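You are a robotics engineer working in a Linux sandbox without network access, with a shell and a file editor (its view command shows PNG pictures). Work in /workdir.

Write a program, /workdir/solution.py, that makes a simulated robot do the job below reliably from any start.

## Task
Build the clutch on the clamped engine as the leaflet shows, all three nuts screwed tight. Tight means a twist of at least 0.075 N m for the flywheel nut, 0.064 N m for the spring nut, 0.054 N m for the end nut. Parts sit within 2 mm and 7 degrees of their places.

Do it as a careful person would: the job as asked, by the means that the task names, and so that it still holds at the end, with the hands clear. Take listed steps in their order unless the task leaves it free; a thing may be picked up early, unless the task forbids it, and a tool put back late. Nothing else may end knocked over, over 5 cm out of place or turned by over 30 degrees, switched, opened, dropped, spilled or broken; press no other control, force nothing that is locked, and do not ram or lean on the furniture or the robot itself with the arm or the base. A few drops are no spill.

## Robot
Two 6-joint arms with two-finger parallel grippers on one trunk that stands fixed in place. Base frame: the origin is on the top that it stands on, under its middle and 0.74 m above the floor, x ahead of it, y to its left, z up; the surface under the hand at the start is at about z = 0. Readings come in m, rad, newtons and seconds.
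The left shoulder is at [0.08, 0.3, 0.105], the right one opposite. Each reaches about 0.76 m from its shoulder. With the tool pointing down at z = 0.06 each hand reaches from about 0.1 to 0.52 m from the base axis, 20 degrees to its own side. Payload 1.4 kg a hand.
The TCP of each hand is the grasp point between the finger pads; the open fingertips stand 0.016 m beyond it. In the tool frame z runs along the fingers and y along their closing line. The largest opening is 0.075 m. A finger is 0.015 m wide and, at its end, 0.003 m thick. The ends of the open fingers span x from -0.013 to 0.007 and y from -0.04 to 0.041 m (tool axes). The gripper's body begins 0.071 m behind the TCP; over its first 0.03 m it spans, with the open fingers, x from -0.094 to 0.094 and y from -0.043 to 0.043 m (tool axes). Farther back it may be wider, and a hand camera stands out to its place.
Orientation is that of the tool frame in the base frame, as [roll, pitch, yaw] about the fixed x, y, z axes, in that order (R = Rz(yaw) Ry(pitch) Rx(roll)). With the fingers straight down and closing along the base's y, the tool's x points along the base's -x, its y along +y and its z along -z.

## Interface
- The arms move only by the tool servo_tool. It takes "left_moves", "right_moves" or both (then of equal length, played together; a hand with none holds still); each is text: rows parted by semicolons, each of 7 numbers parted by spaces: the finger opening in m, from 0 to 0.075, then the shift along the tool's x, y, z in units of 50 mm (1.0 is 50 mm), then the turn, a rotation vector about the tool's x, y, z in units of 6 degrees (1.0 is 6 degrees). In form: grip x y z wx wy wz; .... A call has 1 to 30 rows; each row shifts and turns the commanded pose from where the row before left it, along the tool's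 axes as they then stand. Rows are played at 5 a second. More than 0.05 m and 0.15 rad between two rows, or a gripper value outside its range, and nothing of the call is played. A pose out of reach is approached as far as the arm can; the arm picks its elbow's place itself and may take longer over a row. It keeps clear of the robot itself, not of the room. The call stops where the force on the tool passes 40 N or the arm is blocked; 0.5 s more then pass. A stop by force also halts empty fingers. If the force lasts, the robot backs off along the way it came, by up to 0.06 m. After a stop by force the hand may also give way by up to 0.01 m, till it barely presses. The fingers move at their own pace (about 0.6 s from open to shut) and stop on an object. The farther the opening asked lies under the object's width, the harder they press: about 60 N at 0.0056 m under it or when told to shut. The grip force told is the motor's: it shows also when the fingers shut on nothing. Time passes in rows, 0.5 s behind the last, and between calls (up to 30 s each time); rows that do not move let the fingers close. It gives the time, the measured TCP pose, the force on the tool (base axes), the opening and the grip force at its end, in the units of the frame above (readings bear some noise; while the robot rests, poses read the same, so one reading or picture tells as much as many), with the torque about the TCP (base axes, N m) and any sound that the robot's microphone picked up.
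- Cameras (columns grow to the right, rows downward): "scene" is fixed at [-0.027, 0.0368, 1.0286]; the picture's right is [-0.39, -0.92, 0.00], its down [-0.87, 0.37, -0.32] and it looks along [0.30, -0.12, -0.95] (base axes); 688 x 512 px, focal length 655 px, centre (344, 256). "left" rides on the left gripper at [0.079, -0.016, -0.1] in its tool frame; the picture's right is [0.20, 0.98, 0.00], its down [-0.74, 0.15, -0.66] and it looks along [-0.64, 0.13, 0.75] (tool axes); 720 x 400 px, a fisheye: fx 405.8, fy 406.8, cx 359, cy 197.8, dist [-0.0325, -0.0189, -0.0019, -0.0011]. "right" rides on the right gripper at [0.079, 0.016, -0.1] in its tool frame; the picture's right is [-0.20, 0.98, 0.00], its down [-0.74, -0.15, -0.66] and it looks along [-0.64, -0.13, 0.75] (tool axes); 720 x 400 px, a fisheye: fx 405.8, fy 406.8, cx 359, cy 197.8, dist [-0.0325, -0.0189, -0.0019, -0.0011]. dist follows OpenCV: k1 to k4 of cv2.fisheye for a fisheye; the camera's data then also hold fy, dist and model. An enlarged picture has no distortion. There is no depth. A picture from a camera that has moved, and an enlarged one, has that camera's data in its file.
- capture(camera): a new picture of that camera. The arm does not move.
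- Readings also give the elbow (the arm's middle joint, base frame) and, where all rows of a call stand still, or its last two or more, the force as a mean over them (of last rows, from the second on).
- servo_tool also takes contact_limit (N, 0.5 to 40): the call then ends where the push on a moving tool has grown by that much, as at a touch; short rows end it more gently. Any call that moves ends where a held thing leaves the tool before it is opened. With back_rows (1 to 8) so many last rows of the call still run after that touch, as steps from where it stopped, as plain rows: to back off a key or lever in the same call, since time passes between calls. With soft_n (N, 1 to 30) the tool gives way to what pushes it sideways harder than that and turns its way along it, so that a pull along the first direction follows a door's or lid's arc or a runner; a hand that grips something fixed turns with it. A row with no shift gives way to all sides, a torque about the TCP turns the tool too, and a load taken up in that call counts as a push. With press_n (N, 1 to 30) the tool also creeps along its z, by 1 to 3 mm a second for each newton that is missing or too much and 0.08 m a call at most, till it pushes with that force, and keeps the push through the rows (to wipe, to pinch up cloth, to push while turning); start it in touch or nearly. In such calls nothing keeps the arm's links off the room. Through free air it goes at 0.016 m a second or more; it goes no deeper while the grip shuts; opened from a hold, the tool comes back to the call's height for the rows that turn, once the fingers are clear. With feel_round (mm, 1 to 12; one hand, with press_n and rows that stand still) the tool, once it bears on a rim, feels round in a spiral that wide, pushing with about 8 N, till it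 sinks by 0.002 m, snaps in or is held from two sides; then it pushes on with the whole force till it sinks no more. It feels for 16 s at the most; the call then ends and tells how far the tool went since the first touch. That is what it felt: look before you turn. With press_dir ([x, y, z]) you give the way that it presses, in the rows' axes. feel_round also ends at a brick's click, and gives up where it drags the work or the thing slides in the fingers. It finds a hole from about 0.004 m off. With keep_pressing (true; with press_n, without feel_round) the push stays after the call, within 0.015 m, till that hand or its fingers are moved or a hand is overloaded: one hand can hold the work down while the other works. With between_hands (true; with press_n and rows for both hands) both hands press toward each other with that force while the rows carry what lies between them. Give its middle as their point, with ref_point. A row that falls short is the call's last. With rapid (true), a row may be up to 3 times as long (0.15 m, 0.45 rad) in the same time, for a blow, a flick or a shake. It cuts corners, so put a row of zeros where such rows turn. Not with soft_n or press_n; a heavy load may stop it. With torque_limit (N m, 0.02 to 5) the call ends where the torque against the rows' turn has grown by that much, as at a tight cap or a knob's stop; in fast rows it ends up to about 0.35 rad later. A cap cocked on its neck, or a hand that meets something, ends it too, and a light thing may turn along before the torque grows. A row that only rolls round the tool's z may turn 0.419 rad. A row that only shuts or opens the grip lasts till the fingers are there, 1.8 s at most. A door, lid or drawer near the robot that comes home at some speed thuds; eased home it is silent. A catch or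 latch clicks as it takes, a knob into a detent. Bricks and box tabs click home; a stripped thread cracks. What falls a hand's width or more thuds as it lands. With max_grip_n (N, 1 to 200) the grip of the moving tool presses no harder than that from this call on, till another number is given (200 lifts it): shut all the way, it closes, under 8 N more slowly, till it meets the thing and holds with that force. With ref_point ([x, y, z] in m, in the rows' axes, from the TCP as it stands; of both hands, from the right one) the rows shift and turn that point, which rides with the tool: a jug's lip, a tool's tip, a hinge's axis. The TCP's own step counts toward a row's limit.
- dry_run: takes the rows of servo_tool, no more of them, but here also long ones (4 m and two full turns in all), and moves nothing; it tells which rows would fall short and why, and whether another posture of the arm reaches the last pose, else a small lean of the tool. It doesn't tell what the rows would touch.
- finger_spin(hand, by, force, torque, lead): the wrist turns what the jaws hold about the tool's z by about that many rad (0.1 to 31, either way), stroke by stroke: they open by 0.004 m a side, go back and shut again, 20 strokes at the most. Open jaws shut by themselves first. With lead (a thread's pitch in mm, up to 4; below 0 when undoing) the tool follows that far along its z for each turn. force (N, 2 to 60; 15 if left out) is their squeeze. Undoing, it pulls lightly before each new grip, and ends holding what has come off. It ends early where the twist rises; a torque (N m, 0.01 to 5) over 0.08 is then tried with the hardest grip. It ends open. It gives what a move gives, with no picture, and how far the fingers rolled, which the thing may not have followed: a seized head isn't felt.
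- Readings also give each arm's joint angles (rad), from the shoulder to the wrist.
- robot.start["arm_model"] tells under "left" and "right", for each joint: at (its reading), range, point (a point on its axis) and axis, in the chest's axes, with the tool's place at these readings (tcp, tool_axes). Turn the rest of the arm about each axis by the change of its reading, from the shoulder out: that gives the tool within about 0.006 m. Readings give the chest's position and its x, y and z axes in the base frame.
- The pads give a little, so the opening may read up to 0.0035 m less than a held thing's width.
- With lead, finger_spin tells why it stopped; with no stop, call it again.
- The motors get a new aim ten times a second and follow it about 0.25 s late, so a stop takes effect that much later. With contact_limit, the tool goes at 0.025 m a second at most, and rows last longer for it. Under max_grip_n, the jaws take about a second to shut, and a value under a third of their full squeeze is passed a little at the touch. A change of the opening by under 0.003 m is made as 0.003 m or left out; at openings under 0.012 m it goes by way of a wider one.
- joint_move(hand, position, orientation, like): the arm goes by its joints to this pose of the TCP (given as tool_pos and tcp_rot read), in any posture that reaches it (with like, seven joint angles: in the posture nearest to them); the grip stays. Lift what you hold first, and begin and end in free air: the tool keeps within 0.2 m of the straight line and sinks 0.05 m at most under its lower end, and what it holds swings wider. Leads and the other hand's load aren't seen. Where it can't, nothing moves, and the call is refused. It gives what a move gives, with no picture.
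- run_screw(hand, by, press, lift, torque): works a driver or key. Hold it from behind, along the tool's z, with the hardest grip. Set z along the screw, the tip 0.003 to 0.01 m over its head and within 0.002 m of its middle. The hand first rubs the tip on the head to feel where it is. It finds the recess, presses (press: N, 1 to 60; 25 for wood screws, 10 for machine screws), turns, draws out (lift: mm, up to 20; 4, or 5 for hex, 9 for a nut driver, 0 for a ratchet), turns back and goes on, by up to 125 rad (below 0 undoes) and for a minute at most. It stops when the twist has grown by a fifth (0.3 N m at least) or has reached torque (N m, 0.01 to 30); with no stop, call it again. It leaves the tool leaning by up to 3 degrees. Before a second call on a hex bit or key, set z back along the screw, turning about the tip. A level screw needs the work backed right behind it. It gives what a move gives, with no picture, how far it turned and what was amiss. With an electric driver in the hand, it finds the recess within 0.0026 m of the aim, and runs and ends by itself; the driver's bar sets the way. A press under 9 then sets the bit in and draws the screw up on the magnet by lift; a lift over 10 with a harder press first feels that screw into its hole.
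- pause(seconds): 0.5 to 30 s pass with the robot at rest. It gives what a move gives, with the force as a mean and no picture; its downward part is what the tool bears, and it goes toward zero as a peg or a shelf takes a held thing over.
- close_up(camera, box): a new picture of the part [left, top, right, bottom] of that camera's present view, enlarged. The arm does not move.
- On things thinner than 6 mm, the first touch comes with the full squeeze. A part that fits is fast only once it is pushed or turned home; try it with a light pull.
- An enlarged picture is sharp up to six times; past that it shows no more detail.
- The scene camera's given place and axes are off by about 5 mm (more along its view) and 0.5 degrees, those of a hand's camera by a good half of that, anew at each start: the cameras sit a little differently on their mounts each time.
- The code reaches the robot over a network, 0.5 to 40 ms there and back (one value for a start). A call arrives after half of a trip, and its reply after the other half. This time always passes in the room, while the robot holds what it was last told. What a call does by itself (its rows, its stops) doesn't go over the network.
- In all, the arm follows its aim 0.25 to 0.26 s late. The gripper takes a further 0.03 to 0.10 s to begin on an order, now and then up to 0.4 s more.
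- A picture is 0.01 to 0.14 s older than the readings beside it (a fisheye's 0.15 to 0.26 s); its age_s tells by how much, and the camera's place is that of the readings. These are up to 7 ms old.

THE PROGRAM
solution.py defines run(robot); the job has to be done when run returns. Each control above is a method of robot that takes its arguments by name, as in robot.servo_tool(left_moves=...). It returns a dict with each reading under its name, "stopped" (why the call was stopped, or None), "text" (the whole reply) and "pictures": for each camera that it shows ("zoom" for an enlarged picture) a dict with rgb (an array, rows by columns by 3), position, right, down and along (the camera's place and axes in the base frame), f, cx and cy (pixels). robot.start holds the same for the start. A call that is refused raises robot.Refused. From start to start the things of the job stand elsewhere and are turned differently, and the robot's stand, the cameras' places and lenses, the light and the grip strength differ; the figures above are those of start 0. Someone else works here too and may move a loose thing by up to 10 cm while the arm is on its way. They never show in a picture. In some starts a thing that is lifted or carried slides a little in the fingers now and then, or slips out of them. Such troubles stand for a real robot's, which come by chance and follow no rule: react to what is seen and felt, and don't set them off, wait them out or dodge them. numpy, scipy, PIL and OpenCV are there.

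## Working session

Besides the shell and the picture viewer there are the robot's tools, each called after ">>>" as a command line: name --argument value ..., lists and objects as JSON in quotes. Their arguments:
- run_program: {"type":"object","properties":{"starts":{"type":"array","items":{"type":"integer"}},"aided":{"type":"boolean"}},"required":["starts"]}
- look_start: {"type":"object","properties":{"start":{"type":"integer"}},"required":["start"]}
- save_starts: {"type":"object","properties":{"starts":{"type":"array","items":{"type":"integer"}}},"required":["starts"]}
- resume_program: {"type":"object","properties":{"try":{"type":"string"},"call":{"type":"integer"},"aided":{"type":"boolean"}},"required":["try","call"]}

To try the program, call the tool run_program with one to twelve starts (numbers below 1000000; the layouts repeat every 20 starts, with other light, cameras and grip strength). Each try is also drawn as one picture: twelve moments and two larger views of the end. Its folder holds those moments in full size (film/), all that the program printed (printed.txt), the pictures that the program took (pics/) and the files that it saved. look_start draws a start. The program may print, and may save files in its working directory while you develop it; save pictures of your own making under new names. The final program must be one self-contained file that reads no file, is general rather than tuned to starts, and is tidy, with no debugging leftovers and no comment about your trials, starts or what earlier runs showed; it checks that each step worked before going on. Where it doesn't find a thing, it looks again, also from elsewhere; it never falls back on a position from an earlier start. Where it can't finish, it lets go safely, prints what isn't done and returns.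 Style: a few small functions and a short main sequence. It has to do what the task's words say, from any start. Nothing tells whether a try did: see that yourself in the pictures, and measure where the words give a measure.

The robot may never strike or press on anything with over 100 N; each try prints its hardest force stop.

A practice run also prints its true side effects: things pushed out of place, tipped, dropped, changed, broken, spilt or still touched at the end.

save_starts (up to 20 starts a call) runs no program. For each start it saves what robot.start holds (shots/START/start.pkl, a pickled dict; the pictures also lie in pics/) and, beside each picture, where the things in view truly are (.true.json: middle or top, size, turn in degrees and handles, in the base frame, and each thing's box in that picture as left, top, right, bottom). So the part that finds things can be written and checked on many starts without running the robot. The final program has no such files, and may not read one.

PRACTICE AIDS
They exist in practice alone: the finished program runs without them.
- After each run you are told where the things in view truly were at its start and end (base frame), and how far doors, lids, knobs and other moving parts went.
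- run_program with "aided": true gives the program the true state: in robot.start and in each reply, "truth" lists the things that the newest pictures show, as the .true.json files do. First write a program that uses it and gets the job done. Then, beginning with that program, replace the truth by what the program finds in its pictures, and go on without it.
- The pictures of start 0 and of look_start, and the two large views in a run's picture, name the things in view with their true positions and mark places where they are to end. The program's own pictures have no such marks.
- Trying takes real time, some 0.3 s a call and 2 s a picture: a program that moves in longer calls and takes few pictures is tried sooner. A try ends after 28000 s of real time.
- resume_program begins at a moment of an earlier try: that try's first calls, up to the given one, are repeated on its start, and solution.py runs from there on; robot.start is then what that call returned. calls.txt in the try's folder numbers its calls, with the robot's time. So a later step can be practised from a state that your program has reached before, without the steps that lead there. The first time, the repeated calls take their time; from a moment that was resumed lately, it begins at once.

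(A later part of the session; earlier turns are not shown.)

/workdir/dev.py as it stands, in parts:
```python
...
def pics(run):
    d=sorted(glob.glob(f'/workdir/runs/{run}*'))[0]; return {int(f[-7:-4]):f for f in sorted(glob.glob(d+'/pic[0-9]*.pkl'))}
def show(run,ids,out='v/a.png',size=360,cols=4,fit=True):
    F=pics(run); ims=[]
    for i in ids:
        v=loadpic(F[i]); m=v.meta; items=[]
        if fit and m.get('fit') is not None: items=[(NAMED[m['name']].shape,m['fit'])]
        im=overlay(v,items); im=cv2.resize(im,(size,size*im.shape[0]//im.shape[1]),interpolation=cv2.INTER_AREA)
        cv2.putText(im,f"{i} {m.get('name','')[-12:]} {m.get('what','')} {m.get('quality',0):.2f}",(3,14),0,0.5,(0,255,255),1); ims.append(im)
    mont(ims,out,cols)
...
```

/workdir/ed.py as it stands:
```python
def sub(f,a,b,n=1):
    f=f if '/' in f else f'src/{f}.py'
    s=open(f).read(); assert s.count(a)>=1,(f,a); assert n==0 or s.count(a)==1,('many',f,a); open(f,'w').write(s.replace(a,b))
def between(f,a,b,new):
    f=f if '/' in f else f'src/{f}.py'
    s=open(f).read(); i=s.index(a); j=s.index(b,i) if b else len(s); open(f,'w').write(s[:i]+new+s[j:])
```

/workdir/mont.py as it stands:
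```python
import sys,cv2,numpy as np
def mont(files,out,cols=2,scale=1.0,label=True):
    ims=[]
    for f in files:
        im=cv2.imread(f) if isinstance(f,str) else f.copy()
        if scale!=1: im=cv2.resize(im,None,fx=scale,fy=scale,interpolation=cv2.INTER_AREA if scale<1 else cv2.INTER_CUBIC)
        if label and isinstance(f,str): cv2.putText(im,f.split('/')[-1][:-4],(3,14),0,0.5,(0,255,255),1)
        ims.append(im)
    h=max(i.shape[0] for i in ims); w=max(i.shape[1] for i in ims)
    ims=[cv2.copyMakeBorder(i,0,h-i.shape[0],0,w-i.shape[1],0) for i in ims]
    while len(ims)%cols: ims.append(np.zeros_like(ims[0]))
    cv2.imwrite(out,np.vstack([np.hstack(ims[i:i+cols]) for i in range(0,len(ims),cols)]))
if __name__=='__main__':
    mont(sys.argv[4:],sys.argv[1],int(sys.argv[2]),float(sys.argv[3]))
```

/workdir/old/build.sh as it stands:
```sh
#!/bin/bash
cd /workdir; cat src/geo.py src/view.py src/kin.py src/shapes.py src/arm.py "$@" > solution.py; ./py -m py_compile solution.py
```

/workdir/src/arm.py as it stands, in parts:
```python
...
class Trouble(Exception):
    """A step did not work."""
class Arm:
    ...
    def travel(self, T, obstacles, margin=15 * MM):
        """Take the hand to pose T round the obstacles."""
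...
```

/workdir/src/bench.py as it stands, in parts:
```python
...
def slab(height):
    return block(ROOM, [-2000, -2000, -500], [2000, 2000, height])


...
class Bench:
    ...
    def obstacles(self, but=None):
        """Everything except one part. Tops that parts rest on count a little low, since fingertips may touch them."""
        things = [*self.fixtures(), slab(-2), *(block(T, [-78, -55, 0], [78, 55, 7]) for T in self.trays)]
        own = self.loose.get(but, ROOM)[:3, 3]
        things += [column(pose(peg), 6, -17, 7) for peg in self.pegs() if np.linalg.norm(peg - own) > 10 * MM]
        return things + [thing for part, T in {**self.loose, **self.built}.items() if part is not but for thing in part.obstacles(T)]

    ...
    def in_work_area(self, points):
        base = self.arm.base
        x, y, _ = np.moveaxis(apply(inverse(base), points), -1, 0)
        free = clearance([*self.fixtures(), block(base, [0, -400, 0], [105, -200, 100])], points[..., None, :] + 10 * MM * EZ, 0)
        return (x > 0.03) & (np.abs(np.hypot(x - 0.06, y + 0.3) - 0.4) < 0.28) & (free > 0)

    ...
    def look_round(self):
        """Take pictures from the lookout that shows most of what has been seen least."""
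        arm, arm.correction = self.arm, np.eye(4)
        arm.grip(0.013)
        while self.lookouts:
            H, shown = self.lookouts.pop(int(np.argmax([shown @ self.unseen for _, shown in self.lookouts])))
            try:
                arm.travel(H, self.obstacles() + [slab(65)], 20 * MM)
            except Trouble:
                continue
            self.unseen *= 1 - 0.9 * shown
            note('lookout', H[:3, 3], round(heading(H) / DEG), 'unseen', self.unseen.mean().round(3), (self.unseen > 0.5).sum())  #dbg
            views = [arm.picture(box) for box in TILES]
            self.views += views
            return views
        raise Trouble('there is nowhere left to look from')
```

>>> resume_program --try "032_start8" --call 455 --aided true

```text
start 8: the program ran to its end; ended at 1018 s after 57 calls; force stops 0; side effects: none; picture: runs/033_start8/film.png
truly, at the start (base frame, m): brass collet middle [0.322, 0.139, 0.021], turned -50.0 degrees; blue flywheel middle [0.413, -0.002, 0.008], turned 58.0 degrees; pressure plate middle [0.335, 0.089, 0.019], turned 25.0 degrees; yellow clutch shoe middle [0.207, -0.265, 0.02], turned 49.0 degrees; clutch spring middle [0.449, -0.064, 0.005], turned -55.0 degrees; two-speed clutch bell middle [0.335, -0.006, 0.025], turned 51.0 degrees; large pinion middle [0.304, -0.24, 0.021], turned 149.0 degrees; small pinion middle [0.432, 0.114, 0.021], turned 175.0 degrees; flywheel nut middle [0.291, -0.173, 0.007], turned -161.0 degrees; spring nut middle [0.255, -0.252, 0.021], turned -76.0 degrees; end nut middle [0.37, 0.152, 0.022], turned -75.0 degrees; short coil spring middle [0.379, 0.288, 0.032], turned 120.0 degrees; long coil spring middle [0.427, 0.288, 0.034], turned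 -20.0 degrees; short coil spring middle [0.331, 0.288, 0.032], turned 50.0 degrees; thin spring collar middle [0.379, 0.338, 0.013], turned -90.0 degrees; thick spring collar middle [0.427, 0.338, 0.016], turned -90.0 degrees
truly, at the end (base frame, m): brass collet middle [0.335, -0.08, 0.088], turned -71.0 degrees; blue flywheel middle [0.335, -0.08, 0.094], turned 68.0 degrees; pressure plate middle [0.335, -0.08, 0.095], turned 68.0 degrees; yellow clutch shoe middle [0.334, -0.08, 0.099], turned 68.0 degrees; clutch spring middle [0.336, -0.08, 0.107], turned -68.0 degrees; two-speed clutch bell middle [0.335, -0.006, 0.025], turned 51.0 degrees; large pinion middle [0.304, -0.24, 0.021], turned 149.0 degrees; small pinion middle [0.432, 0.114, 0.021], turned 175.0 degrees; flywheel nut middle [0.335, -0.08, 0.103], turned -34.0 degrees; spring nut middle [0.335, -0.08, 0.118], turned 4.0 degrees; end nut middle [0.37, 0.152, 0.022], turned -75.0 degrees; short coil spring middle [0.379, 0.288, 0.032], turned 120.0 degrees; long coil spring middle [0.427, 0.288, 0.034], turned -20.0 degrees; short coil spring middle [0.331, 0.288, 0.032], turned 50.0 degrees; thin spring collar middle [0.379, 0.338, 0.013], turned -90.0 degrees; thick spring collar middle [0.427, 0.338, 0.016], turned -90.0 degrees
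```

```bash
cd /workdir; grep -v engine runs/033_start8/log.txt | cut -c1-150; ./py -c "
from dev import *
F=pics('033_start8'); show('033_start8',list(F)[:8],size=330)"
```

```text
[388 935] open model [  0.11   1.55 119.99] seen [ -0.11   1.94 119.76] 0.033 [ 1.1  0.5 -0.1] <z116 y60 t0>
[391 937] g1 model [ -0.91   0.72 119.81] seen [ -0.83   1.17 119.61] 0.019 [-0.1  -0.5   0.52] <z116 y60 t0>
[394 939] g2 model [ -0.91   0.72 119.81] seen [ -0.83   1.16 119.61] 0.019 [-0.43 -0.67  0.12] <z116 y60 t0>
[397 946] end model [  1.2   -1.7  118.92] seen [  0.63  -1.47 118.75] 0.019 [2.7 1.  1.9] <z116 y-134 t0>
[402 956] open model [ -2.5    0.81 116.8 ] seen [ -2.66   1.51 116.68] 0.033 [1.2 1.2 0.4] <z116 y-134 t0>
[405 958] g1 model [ -1.95   1.76 117.26] seen [ -2.07   2.37 116.9 ] 0.019 [0.94 1.05 0.41] <z116 y-134 t0>
[408 959] g2 model [ -1.95   1.76 117.26] seen [ -2.07   2.38 116.9 ] 0.019 [1.41 1.47 0.31] <z116 y-134 t0>
[411 969] end model [  2.13  -3.06 116.61] seen [  1.47  -2.94 116.26] 0.019 [4.1 1.5 1.7] <z115 y33 t0>
[416 979] open model [ -2.69   2.53 119.47] seen [ -2.68   3.06 119.08] 0.033 [1.8 1.5 0.8] <z115 y33 t0>
[419 981] g1 model [ -3.01   2.7  119.58] seen [ -2.71   3.08 119.2 ] 0.019 [-0.64 -0.8  -0.61] <z115 y33 t0>
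[422 982] g2 model [ -3.01   2.7  119.58] seen [ -2.71   3.09 119.19] 0.019 [-0.48 -0.64  0.14] <z115 y33 t0>
[425 992] end model [  2.09  -3.33 118.69] seen [  2.    -3.77 118.4 ] 0.019 [4.7 0.2 1.6] <z115 y-161 t0>
[430 1002] open model [ -2.75   4.6  117.68] seen [ -2.32   4.27 117.47] 0.033 [4.2 3.9 1.8] <z115 y-161 t0>
[433 1004] g1 model [ -3.09   3.37 117.51] seen [ -3.1    3.51 117.48] 0.019 [0.71 0.29 0.65] <z115 y-161 t0>
[436 1005] g2 model [ -3.09   3.37 117.51] seen [ -3.1    3.5  117.49] 0.019 [ 0.   -0.38  0.16] <z115 y-161 t0>
[439 1017] end model [  2.96  -4.74 117.02] seen [  2.2   -4.19 116.71] 0.019 [-2.3 -0.2  0.1] <z114 y4 t0>
```

View /workdir/v/a.png

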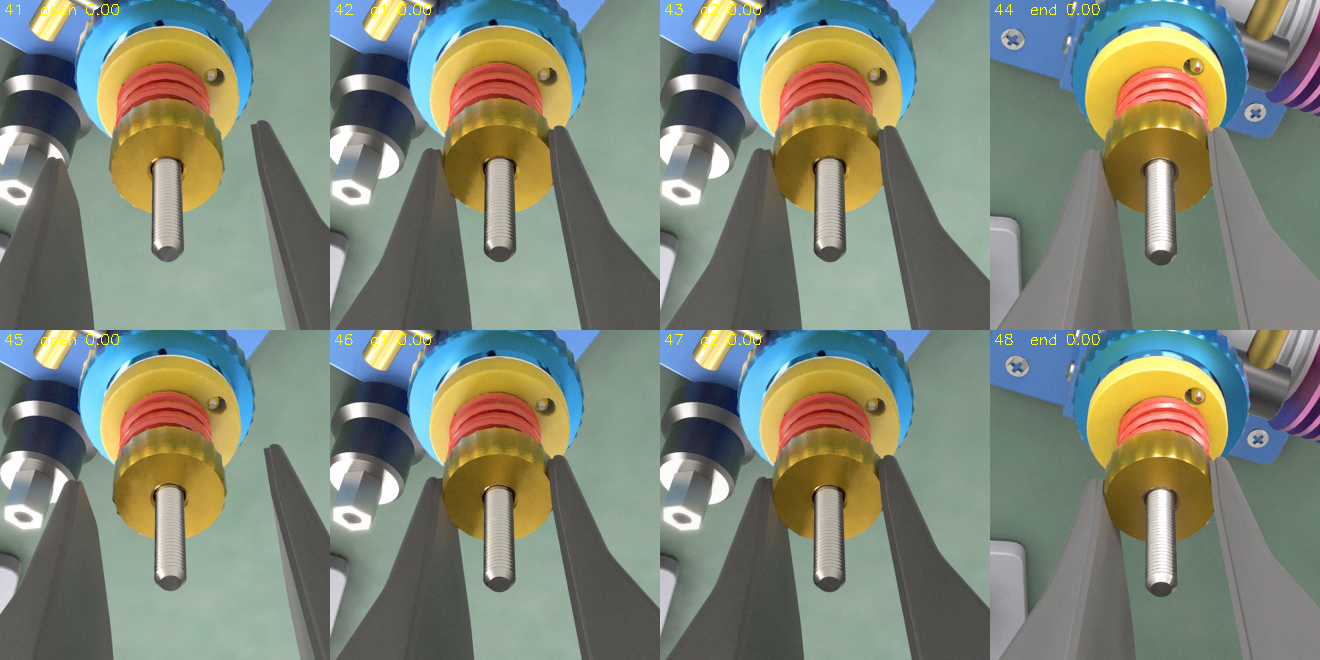

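```bash
cd /workdir; f(){ grep -v "search\|lookout\|chart\|engine" | sed 's/right joints allow.*//; s/the commanded pose now.*//' | cut -c1-150; }; sed -n '/STATE 02/,/on shaft flywheel nut/p' runs/032_start7/log.txt | grep -v "found [^f]" | f | head -70;  sed -n '/STATE 09/,/TROUBLE/p' runs/032_start8/log.txt | f | tail -7
```

```text
[126 218] STATE 02 call 126 real 233 cpu 51
[192 347] found flywheel nut leaning 0.75 [  67.8  -256.68   18.39] <err 193.8 -86.7 11.4 yaw -2 z-2 t94>
[192 347] flywheel nut grip 1.65 lean 11 open 0.028 [0.   0.   0.04]
[196 387]   inspect 0.15 0.82 [ 6.    6.72 -1.79 -6.46 -0.97 12.74] <err 196.8 -93.2 4.7 yaw 13 z-2 t94>
[196 387] TROUBLE the flywheel nut is not where it was <z-2 y-132 t94>
[265 531] found flywheel nut leaning 0.73 [-71.38  98.63  13.13] <err 54.6 268.6 6.1 yaw -6 z-2 t94>
[265 531] flywheel nut grip 1.56 lean 15 open 0.028 [0.   0.   0.05]
[268 567]   inspect 0.26 0.8 [ 2.79  0.66 -6.4   4.19 -9.56 26.42] <err 53.0 271.8 0.4 yaw 26 z-2 t94>
[268 567] TROUBLE the flywheel nut is not where it was <z-2 y-132 t94>
[340 706] found flywheel nut leaning 0.83 [-24.13  61.72   7.52] <err 101.9 231.7 0.5 yaw -4 z-2 t94>
[340 706] flywheel nut grip 1.77 lean 7 open 0.028 [0.   0.   0.05]
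[344 744]   inspect 0.24 0.02 [ 10.6    2.4    1.39  -1.18  -4.52 -36.97] <err 91.5 233.4 0.4 yaw 19 z-2 t94>
[344 744] TROUBLE the flywheel nut is not where it was <z-2 y-132 t94>
[427 936] found flywheel nut lying 0.88 [-124.85 -169.08    6.96] <err 1.1 0.9 -0.0 yaw -0 z-2 t94>
[441 936] flywheel nut grip 7.9 lean 48 open 0.02 [0.   0.   0.03]
[445 952]   inspect 0.92 0.82 [-0.51  2.97 -0.83  0.1  -0.88 -0.4 ] <err 0.5 -2.1 -0.1 yaw 3 z-2 t94>
[449 956]   inspect 0.93 0.81 [-0.51  0.3   0.44  0.5   0.77  1.68] <err -0.1 -2.2 0.1 yaw -1 z-2 t94>
[454 964]   at [-1.9   0.13 -1.13 -0.16 -0.34 -0.25] [-0.9  3.8  9. ]
[458 968]   held 0.96 [-0.16  3.11 -2.01  3.56 -2.64 -6.79] y 0.06 0.011 <err 0.6 -2.6 0.5 yaw -1 z13 t89>
[507 968] lay [ -90.   -112.      9.83] tilt 10
[512 988]   down [ 1.03  0.81 -0.49  0.49 -0.43 -0.21] [ 0.72 -1.07  4.08]
[515 991]   inspect 0.89 0.99 [-0.3   1.46  1.4   0.71  0.93 -6.64] <err -1.1 -0.7 1.2 yaw -7 z0 t0>
[530 991] flywheel nut grip 0.89 lean 9 open 0.028 [0.   0.   0.05]
[534 1001]   inspect 0.92 0.97 [ 2.25 -0.85 -2.27 -0.75 -0.88  6.91] <err 1.0 0.1 -1.2 yaw 0 z0 t0>
[536 1005]   STOP None right hand out of reach, approached as far as the arm can: row 8 (row 8: the arm would meet the robot's body; short by 0.006 m 
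[536 1005] TROUBLE something is in the way to the flywheel nut <z0 y-134 t0>
[551 1005] flywheel nut grip 0.97 lean 10 open 0.028 [0.   0.   0.06]
[554 1010]   inspect 0.91 0.89 [-0.27 -0.97  0.78  0.16 -0.39  0.62] <err 1.5 -0.9 -0.4 yaw 1 z0 t0>
[558 1014]   inspect 0.91 0.43 [-0.55  0.45 -0.12  0.32  0.09 -0.03] <err 0.8 -1.0 -0.5 yaw 1 z0 t0>
[560 1018]   at [ 0.5  -0.13  0.25  0.12  0.33 -0.17] [-0.7  0.4  0.6]
[564 1023]   held 0.87 [ 0.11 -0.11  0.26 -0.72 -0.35 -0.58] y 0.18 0.011 <err 0.8 -0.6 -0.4 yaw 0 z53 t0>
[568 1032]   held 0.88 [ 0.16 -0.09 -0.24  0.27 -0.1   0.77] y 0.18 0.011 <err 1.0 1.5 -0.6 yaw 2 z149 t1>
[569 1032]   off [-1.37  0.06  0.26 -0.07  0.24  0.6 ] <err 0.9 0.7 -0.6 yaw 2 z149 t1>
[572 1035]   off [ 0.6   0.17 -0.81  0.15 -0.07  0.04] <err 0.9 0.6 -0.7 yaw 1 z148 t0>
[575 1038]   off [-0.41  0.4  -0.36  0.08  0.11 -0.07] <err 0.6 0.6 -0.2 yaw 1 z148 t1>
[576 1040]   pressed 0 138.9 138.0 [2.9 2.2 1.1] <err 0.1 0.5 -0.2 yaw 1 z138 t0>
[577 1043]   pressed 0 98.8 99.4 [4.  4.7 3. ] <err 1.2 -0.7 0.1 yaw 1 z99 t0>
[581 1046]   on shaft flywheel nut 0.96 0.58 [ 0.39  0.43 99.    0.41  0.06 88.34] z 99.6 <err 0.0 0.0 0.4 yaw 0 z99 t0>
[682 1324]   off [-0.03  0.03 -0.19 -0.13  0.09 -0.05] <err 0.5 0.3 -0.2 yaw 0 z141 t0>
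[683 1325]   pressed 0 132.0 139.5 [0.7 0.9 5.8] <err 1.3 -0.6 -0.0 yaw 0 z140 t1>
[685 1332]   pressed 0.5 132.0 139.3 [-0.4  0.3  6.1] <err 1.4 -0.6 -0.2 yaw 0 z140 t0>
[687 1338]   pressed 1.0 132.0 139.3 [2.  1.9 6.9] <err 0.4 0.4 -0.2 yaw 0 z140 t0>
[691 1341]   on shaft small pinion 0.33 0.52 [  8.16   5.32 130.81  -0.12   0.21 -25.72] z 135.1 <err -1.0 -1.0 -1.4 yaw -1 z131 t23>
[692 1341]   on shaft small pinion 0.33 0.53 [  8.46   5.49 130.72  -0.54   0.03 -25.92] z 135.1 <err -1.0 -1.0 -1.4 yaw -1 z131 t23>
[692 1341] TROUBLE the small pinion is not on the shaft <z131 y155 t23>
```

```bash
cd /workdir; f(){ grep -v "search\|lookout\|chart\|engine" | sed 's/right joints allow.*//; s/the commanded pose now.*//' | cut -c1-150; }; sed -n '/on shaft two-speed/,/TROUBLE/p' runs/032_start8/log.txt | f | grep -v "inspect" | head -75
```

```text
[555 1136]   on shaft two-speed clutch bell 0.76 0.6 [ 0.74 -0.14 97.22 -0.13 -0.24 98.52] z 97.5 <err 0.0 0.0 -0.5 yaw 1 z97 t0>
[555 1136] STATE 08 call 555 real 746 cpu 82
[561 1140] large pinion grip 0.75 lean 21 open 0.041 [0.   0.   0.04]
[572 1160]   at [-0.7   0.36 -0.61 -0.24  0.06  0.02] [-1.6  0.8 -1. ]
[576 1166]   held 0.94 [-0.59  0.87 -0.17  0.02  0.   -0.47] y 0.33 0.024 <err 0.3 0.6 0.1 yaw -0 z52 t0>
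[581 1176]   held 0.9 [ 0.32  0.17 -0.31 -0.18 -0.16 -0.1 ] y 0.23 0.024 <err -0.3 0.5 -0.1 yaw 0 z148 t0>
[582 1176]   off [ 1.09  0.25 -1.16 -0.15  0.1  -0.22] <err 0.1 -0.2 -0.3 yaw 0 z148 t0>
[583 1177]   pressed 0 141.5 139.7 [2.6 1.5 1.9] <err 0.3 -0.2 0.2 yaw -0 z140 t0>
[586 1180]   held 0.92 [-0.02 -0.03  0.02 -0.16 -0.17  0.01] y 0.24 0.024 <err 1.1 -0.2 -0.4 yaw -0 z142 t0>
[587 1180]   off [ 0.22 -0.78  0.34  0.12 -0.24  0.04] <err 0.9 0.2 -0.7 yaw -0 z142 t0>
[590 1183]   off [-0.1   0.03 -0.07 -0.13  0.12 -0.03] <err 0.9 0.1 -1.1 yaw -1 z142 t0>
[591 1185]   pressed 0 132.0 129.6 [ 1.6  1.9 -0.1] <err 0.6 0.8 -0.9 yaw -0 z130 t1>
[592 1186]   pressed 0 123.6 124.7 [4.6 1.2 6.5] <err 0.5 0.9 -0.8 yaw -1 z125 t0>
[596 1189]   on shaft large pinion 0.9 0.36 [ -0.76  -0.08 125.59  -0.04   0.02 -21.63] z 125.1 <err 1.0 0.0 -0.4 yaw -1 z125 t0>
[596 1189] STATE 09 call 596 real 781 cpu 87
[598 1193] small pinion grip 1.07 lean 30 open 0.037 [0.   0.   0.04]
[610 1213]   at [ 1.04 -0.39  0.05 -0.07  0.07 -0.06] [-2.6 -3.5  0. ]
[614 1218]   held 0.99 [-0.65 -0.39  0.15 -0.16  0.07 -0.16] y 0.36 0.019 <err -1.7 0.6 0.4 yaw -1 z54 t0>
[618 1226]   held 1.0 [ 0.29  0.35 -0.22 -0.03 -0.07 -0.01] y 0.28 0.019 <err 0.6 -0.8 0.1 yaw -1 z147 t0>
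[619 1226]   off [ 0.23  0.47 -1.74 -0.07  0.09 -0.03] <err 0.4 -0.7 0.2 yaw -1 z147 t0>
[620 1228]   pressed 0 141.5 140.7 [5.6 3.4 3.3] <err -0.5 1.0 0.2 yaw -0 z141 t0>
[623 1230]   held 1.0 [-0.02 -0.03  0.01 -0.03 -0.07  0.02] y 0.29 0.019 <err -0.4 0.8 -0.1 yaw 1 z142 t0>
[624 1230]   off [ 0.33  0.3   1.08 -0.03  0.04 -0.06] <err 0.4 0.2 0.1 yaw 0 z142 t0>
[625 1233]   pressed 0 132.0 135.7 [2.  1.4 4.6] <err -0.0 -0.7 0.2 yaw 0 z135 t1>
[627 1239]   pressed 0.5 132.0 135.7 [-2.8 -0.2  0.4] <err 1.3 -1.0 0.2 yaw 0 z135 t1>
[629 1245]   pressed 1.0 132.0 135.7 [-0.4  1.4  3.3] <err 1.2 -1.1 0.2 yaw -0 z135 t1>
[632 1248]   held 1.0 [-0.03 -0.05  0.   -0.05 -0.02 -0.01] y 0.29 0.019 <err 1.0 -0.6 -0.0 yaw -1 z142 t0>
[633 1248]   off [-0.86  0.47  1.18 -0.11 -0.25  0.12] <err 0.6 0.1 0.2 yaw -0 z142 t0>
[636 1251]   off [-0.97 -0.45 -0.32  0.18  0.24  0.05] <err 0.2 0.3 -0.3 yaw -0 z141 t0>
[638 1253]   off [ 0.06 -0.12  0.25 -0.11  0.13  0.01] <err 0.2 0.2 0.2 yaw -0 z142 t0>
[639 1255]   pressed 0 132.0 135.8 [2.8 3.6 4.9] <err -0.2 0.2 0.3 yaw -1 z135 t1>
[641 1261]   pressed 0.5 132.0 135.7 [0.1 1.9 3. ] <err -0.4 0.4 0.2 yaw 0 z135 t1>
[643 1267]   pressed 1.0 132.0 135.7 [-1.1  0.1  3.8] <err 0.1 0.3 0.2 yaw 0 z135 t1>
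[646 1270]   held 1.0 [-0.   -0.02 -0.02 -0.07 -0.02  0.  ] y 0.29 0.019 <err -0.3 0.3 0.2 yaw 0 z142 t0>
[647 1270]   off [ 0.84  1.11  0.36 -0.23 -0.08 -0.18] <err -0.0 0.4 0.4 yaw 0 z142 t0>
[650 1273]   off [-0.34 -0.23  0.58  0.23 -0.08  0.26] <err 0.4 0.5 0.6 yaw -0 z142 t1>
[651 1275]   pressed 0 132.0 135.7 [1.3 1.  3.6] <err 0.5 0.2 0.2 yaw 1 z135 t1>
[653 1281]   pressed 0.5 132.0 135.6 [-1.5 -1.6  1. ] <err 0.2 0.4 0.1 yaw -0 z135 t1>
[655 1287]   pressed 1.0 132.0 135.5 [-2.1 -0.7  2. ] <err 1.1 -0.3 -0.0 yaw 0 z135 t1>
[658 1290]   held 0.99 [ 0.02  0.01 -0.03 -0.07  0.02 -0.  ] y 0.28 0.019 <err 1.0 0.5 -0.4 yaw 0 z141 t0>
[659 1290]   off [-0.93 -0.22 -0.37  0.12  0.08 -0.32] <err 0.5 -0.1 -0.4 yaw 0 z141 t0>
[662 1294]   off [ 0.44  0.31  0.46 -0.06 -0.05 -0.07] <err -0.0 -0.1 0.5 yaw -1 z142 t0>
[665 1297]   off [-0.61 -0.64 -1.47  0.02  0.06 -0.03] <err -0.4 0.4 -0.5 yaw -1 z140 t0>
[668 1300]   off [ 0.22  0.7   0.39 -0.11  0.25  0.11] <err -0.1 0.3 0.4 yaw -0 z142 t0>
[671 1305]   pressed 0 132.0 135.6 [0.1 1.1 2.8] <err -0.3 0.8 0.1 yaw 0 z135 t1>
[673 1311]   pressed 0.5 132.0 135.6 [-1.4  1.1  1. ] <err 0.2 0.0 0.1 yaw -0 z135 t1>
[675 1317]   pressed 1.0 132.0 135.5 [-1.7  0.   1.2] <err 0.4 -0.6 -0.0 yaw 0 z135 t2>
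[678 1320]   held 0.99 [-0.01 -0.01 -0.02 -0.01  0.03  0.03] y 0.28 0.019 <err -0.4 -0.2 -0.3 yaw 0 z141 t0>
[679 1320]   off [-0.55 -0.65  0.02 -0.14 -0.08 -0.11] <err -0.2 -0.1 0.0 yaw 0 z141 t0>
[682 1324]   off [-0.03  0.03 -0.19 -0.13  0.09 -0.05] <err 0.5 0.3 -0.2 yaw 0 z141 t0>
[683 1325]   pressed 0 132.0 139.5 [0.7 0.9 5.8] <err 1.3 -0.6 -0.0 yaw 0 z140 t1>
[685 1332]   pressed 0.5 132.0 139.3 [-0.4  0.3  6.1] <err 1.4 -0.6 -0.2 yaw 0 z140 t0>
[687 1338]   pressed 1.0 132.0 139.3 [2.  1.9 6.9] <err 0.4 0.4 -0.2 yaw 0 z140 t0>
[691 1341]   on shaft small pinion 0.33 0.52 [  8.16   5.32 130.81  -0.12   0.21 -25.72] z 135.1 <err -1.0 -1.0 -1.4 yaw -1 z131 t23>
[692 1341]   on shaft small pinion 0.33 0.53 [  8.46   5.49 130.72  -0.54   0.03 -25.92] z 135.1 <err -1.0 -1.0 -1.4 yaw -1 z131 t23>
[692 1341] TROUBLE the small pinion is not on the shaft <z131 y155 t23>
```

```bash
cd /workdir; cat > /tmp/e.py <<'E'
from ed import *
# work area, lookouts
sub('bench',"(np.abs(np.hypot(x - 0.06, y + 0.3) - 0.4) < 0.28)","(np.abs(np.hypot(x - 0.06, y + 0.3) - 0.38) < 0.31)")
between('bench',"        while self.lookouts:","            try:\n                arm.travel(H, self.obstacles() + [slab(65)], 20","""        for H, shown in sorted(self.lookouts, key=lambda lookout: -lookout[1] @ self.unseen)[:12]:
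            gain = shown.copy()
            shown *= 0.3
""")
sub('bench',"self.unseen *= 1 - 0.9 * shown","self.unseen *= 1 - 0.9 * gain")
sub('bench',"raise Trouble('there is nowhere left to look from')","raise Trouble('there is no way to a lookout')")
E
./py /tmp/e.py; sed -n '/def list_lookouts/,$p' src/bench.py | tail -32
```

```text
                for z, lean in ((0.195, 15), (0.165, 6), (0.135, 0), (0.165, 15)):
                    H = leaning_hand([*place[:2], z], yaw, lean * DEG)
                    q = arm.posture(H)
                    if arm.chain.slack(q) < 0.06 or arm.gaps(q, obstacles, 0.013)[0] < 0.025:
                        continue
                    arm.lens.pose = H @ arm.mount
                    sight, pixels = arm.lens.pose[:3, 3] - patches, arm.lens.project(patches)
                    shown = arm.lens.shows(pixels, 25) & (pixels[:, 1] < np.where(abs(pixels[:, 0] - 360) > 100, 225, 140))
                    shown[shown] = self.in_sight(arm.lens.pose[:3, 3], patches[shown], 5 * MM)
                    self.lookouts.append((H, shown * np.clip(4 * unit(sight)[:, 2] - 2, 0, 1)))
                    break
        self.unseen = np.ones(len(patches))

    def look_round(self):
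        """Take pictures from the lookout that shows most of what has been seen least."""
        arm, arm.correction = self.arm, np.eye(4)
        arm.grip(0.013)
        for H, shown in sorted(self.lookouts, key=lambda lookout: -lookout[1] @ self.unseen)[:12]:
            gain = shown.copy()
            shown *= 0.3
            try:
                arm.travel(H, self.obstacles() + [slab(65)], 20 * MM)
            except Trouble:
                continue
            self.unseen *= 1 - 0.9 * gain
            note('lookout', H[:3, 3], round(heading(H) / DEG), 'unseen', self.unseen.mean().round(3), (self.unseen > 0.5).sum())  #dbg
            views = [arm.picture(box) for box in TILES]
            self.views += views
            return views
        raise Trouble('there is no way to a lookout')
```

```bash
cd /workdir; ls; wc -l src/*; cat build.sh; cat exp/j1.py; cat exp/dbg.py
```

```text
__pycache__
arm0.py
build.sh
cam.py
dev.py
ed.py
exp
kin.py
lg
mont.py
old
pics
py
runs
shots
solution.py
src
start0
v
  248 src/arm.py
  237 src/bench.py
  159 src/find.py
   90 src/geo.py
  478 src/job.py
  124 src/kin.py
  207 src/shapes.py
  266 src/view.py
 1809 total
#!/bin/bash
cd /workdir; cat src/geo.py src/view.py src/kin.py src/shapes.py src/arm.py src/bench.py src/find.py $(ls src/job.py 2>/dev/null) exp/dbg.py "$@" > solution.py; ./py -m py_compile solution.py
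def run(robot):
    robot=Count(robot); arm=Arm(robot,'right'); arm.take(robot.pause(seconds=0.5)); arm.command=arm.reading
    b=Bench(arm); b.find_engine(); b.circle_engine(); set_origin(arm); b.list_lookouts()
    go(b,0)
import pickle, time
np.set_printoptions(precision=2,suppress=True,linewidth=200)
LOG=[None]; NP=[0]; U6=np.r_[[MM]*3,[DEG]*3]; ROBOT=[None]; T0=time.time()
def note(*a):
    if LOG[0] is None: LOG[0]=open('log.txt','w')
    r=ROBOT[0]; print(f'[{r.n} {r.t:.0f}]' if r else '',*[round(float(x),3) if isinstance(x,float) else x for x in a],file=LOG[0],flush=True)
def pack(v):
    d=dict(jpg=cv2.imencode('.jpg',v.rgb[:,:,::-1],[1,97,cv2.IMWRITE_JPEG_SAMPLING_FACTOR,cv2.IMWRITE_JPEG_SAMPLING_FACTOR_444])[1],position=v.pose[:3,3],right=v.pose[:3,0],down=v.pose[:3,1],along=v.pose[:3,2],f=v.focal[0],fy=v.focal[1],cx=v.centre[0],cy=v.centre[1],covers=[((c.half-0.4)*2*MM,T) for c,T in v.covers])
    if v.dist is not None: d.update(dist=v.dist,model='fisheye')
    return d
def unpack(d):
    v=View(dict(d,rgb=cv2.imdecode(d['jpg'],1)[:,:,::-1].copy())); v.covers=[(Fingers(w),T) for w,T in d['covers']]; v.meta=d; return v
TEST=None
def said(reply): return ' | '.join(l for l in reply['text'].split('\n') if not l.startswith(('left_','right_','t:','chest','truth')))[:400]
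def keep(v,what,**meta):
    meta.update(truth=ROBOT[0].truth.get(meta.get('name')),origin=ORIGIN[0],call=ROBOT[0].n)
    NP[0]+=1; pickle.dump(dict(pack(v),what=what,**meta),open(f'pic{NP[0]:03d}.pkl','wb')); return v
class Count:
    def __init__(s,r,n=0): s._r=r; s.n=n; s.t=0; s.start=r.start; s.Refused=r.Refused; s.truth={}; s.see(r.start); ROBOT[0]=s
    def see(s,rep):
        s.t=rep.get('t',s.t)
        for x in rep.get('truth',[]) or []: s.truth[x['name']]=x
    def __getattr__(s,k):
        f=getattr(s._r,k)
        def g(**kw):
            s.n+=1; rep=f(**kw); s.see(rep); return rep
        return g
ORIGIN=[None]
def set_origin(arm):
    e=apply(inverse(arm.base),np.zeros(3)); ORIGIN[0]=np.array([.335+.05*round((e[0]-.335)/.05),-.130+.05*round((e[1]+.130)/.05),0])
def truth_of(part):
    t=ROBOT[0].truth.get(part.name) if ROBOT[0] else None
    return '' if t is None else f"<z{t['foot_top_z'][0]*1000:.0f} y{t['yaw']:.0f} t{t['tilt']}>"
def versus(part,T):
    t=ROBOT[0].truth.get(part.name) if ROBOT[0] else None
    if t is None or ORIGIN[0] is None: return ''
    e=(part.middle(T)+ORIGIN[0]-t['centre'])/MM
    return f"<err {e[0]:.1f} {e[1]:.1f} {e[2]:.1f} yaw {wrap(heading(T)-t['yaw']*DEG,part.period)/DEG if part.period else 0:.0f} z{t['foot_top_z'][0]*1000:.0f} t{t['tilt']}>"
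def save_state(b,tag):
    r=ROBOT[0]; nm=lambda d:{p.name:v for p,v in d.items()}
    A={k:v for k,v in b.arm.__dict__.items() if k not in('robot','chain','lens','part')}
    B={k:v for k,v in b.__dict__.items() if k not in('arm','views','loose','built','misses')}
    pickle.dump((A,b.arm.part and b.arm.part.name,B,nm(b.loose),nm(b.built),nm(b.misses),r.n,r.truth,NP[0],r.start,ORIGIN[0]),open(f'state_{tag}.pkl','wb')); note('STATE',tag,'call',r.n,'real',round(time.time()-T0),'cpu',round(time.process_time()))
def load_state(robot,path):
    A,held,B,loose,built,misses,n,tr,NP[0],first,ORIGIN[0]=pickle.load(open(path,'rb')); N={p.name:p for p in PARTS}; un=lambda d:{N[k]:v for k,v in d.items()}
    r=Count(robot,n); r.start=first; r.truth={**tr,**r.truth}; arm=Arm(r,'right'); arm.__dict__.update(A); arm.part=N.get(held)
    b=Bench(arm); b.__dict__.update(B); b.loose,b.built,b.misses=un(loose),un(built),un(misses); return b
def go(b,first,last=11):
    import traceback
    try:
        for i,part in list(enumerate(PARTS))[first:last]:
            install(b,part); save_state(b,f'{i+1:02d}')
        withdraw(b); note('DONE')
    except Exception: note(traceback.format_exc()); print(traceback.format_exc()[-300:])
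```

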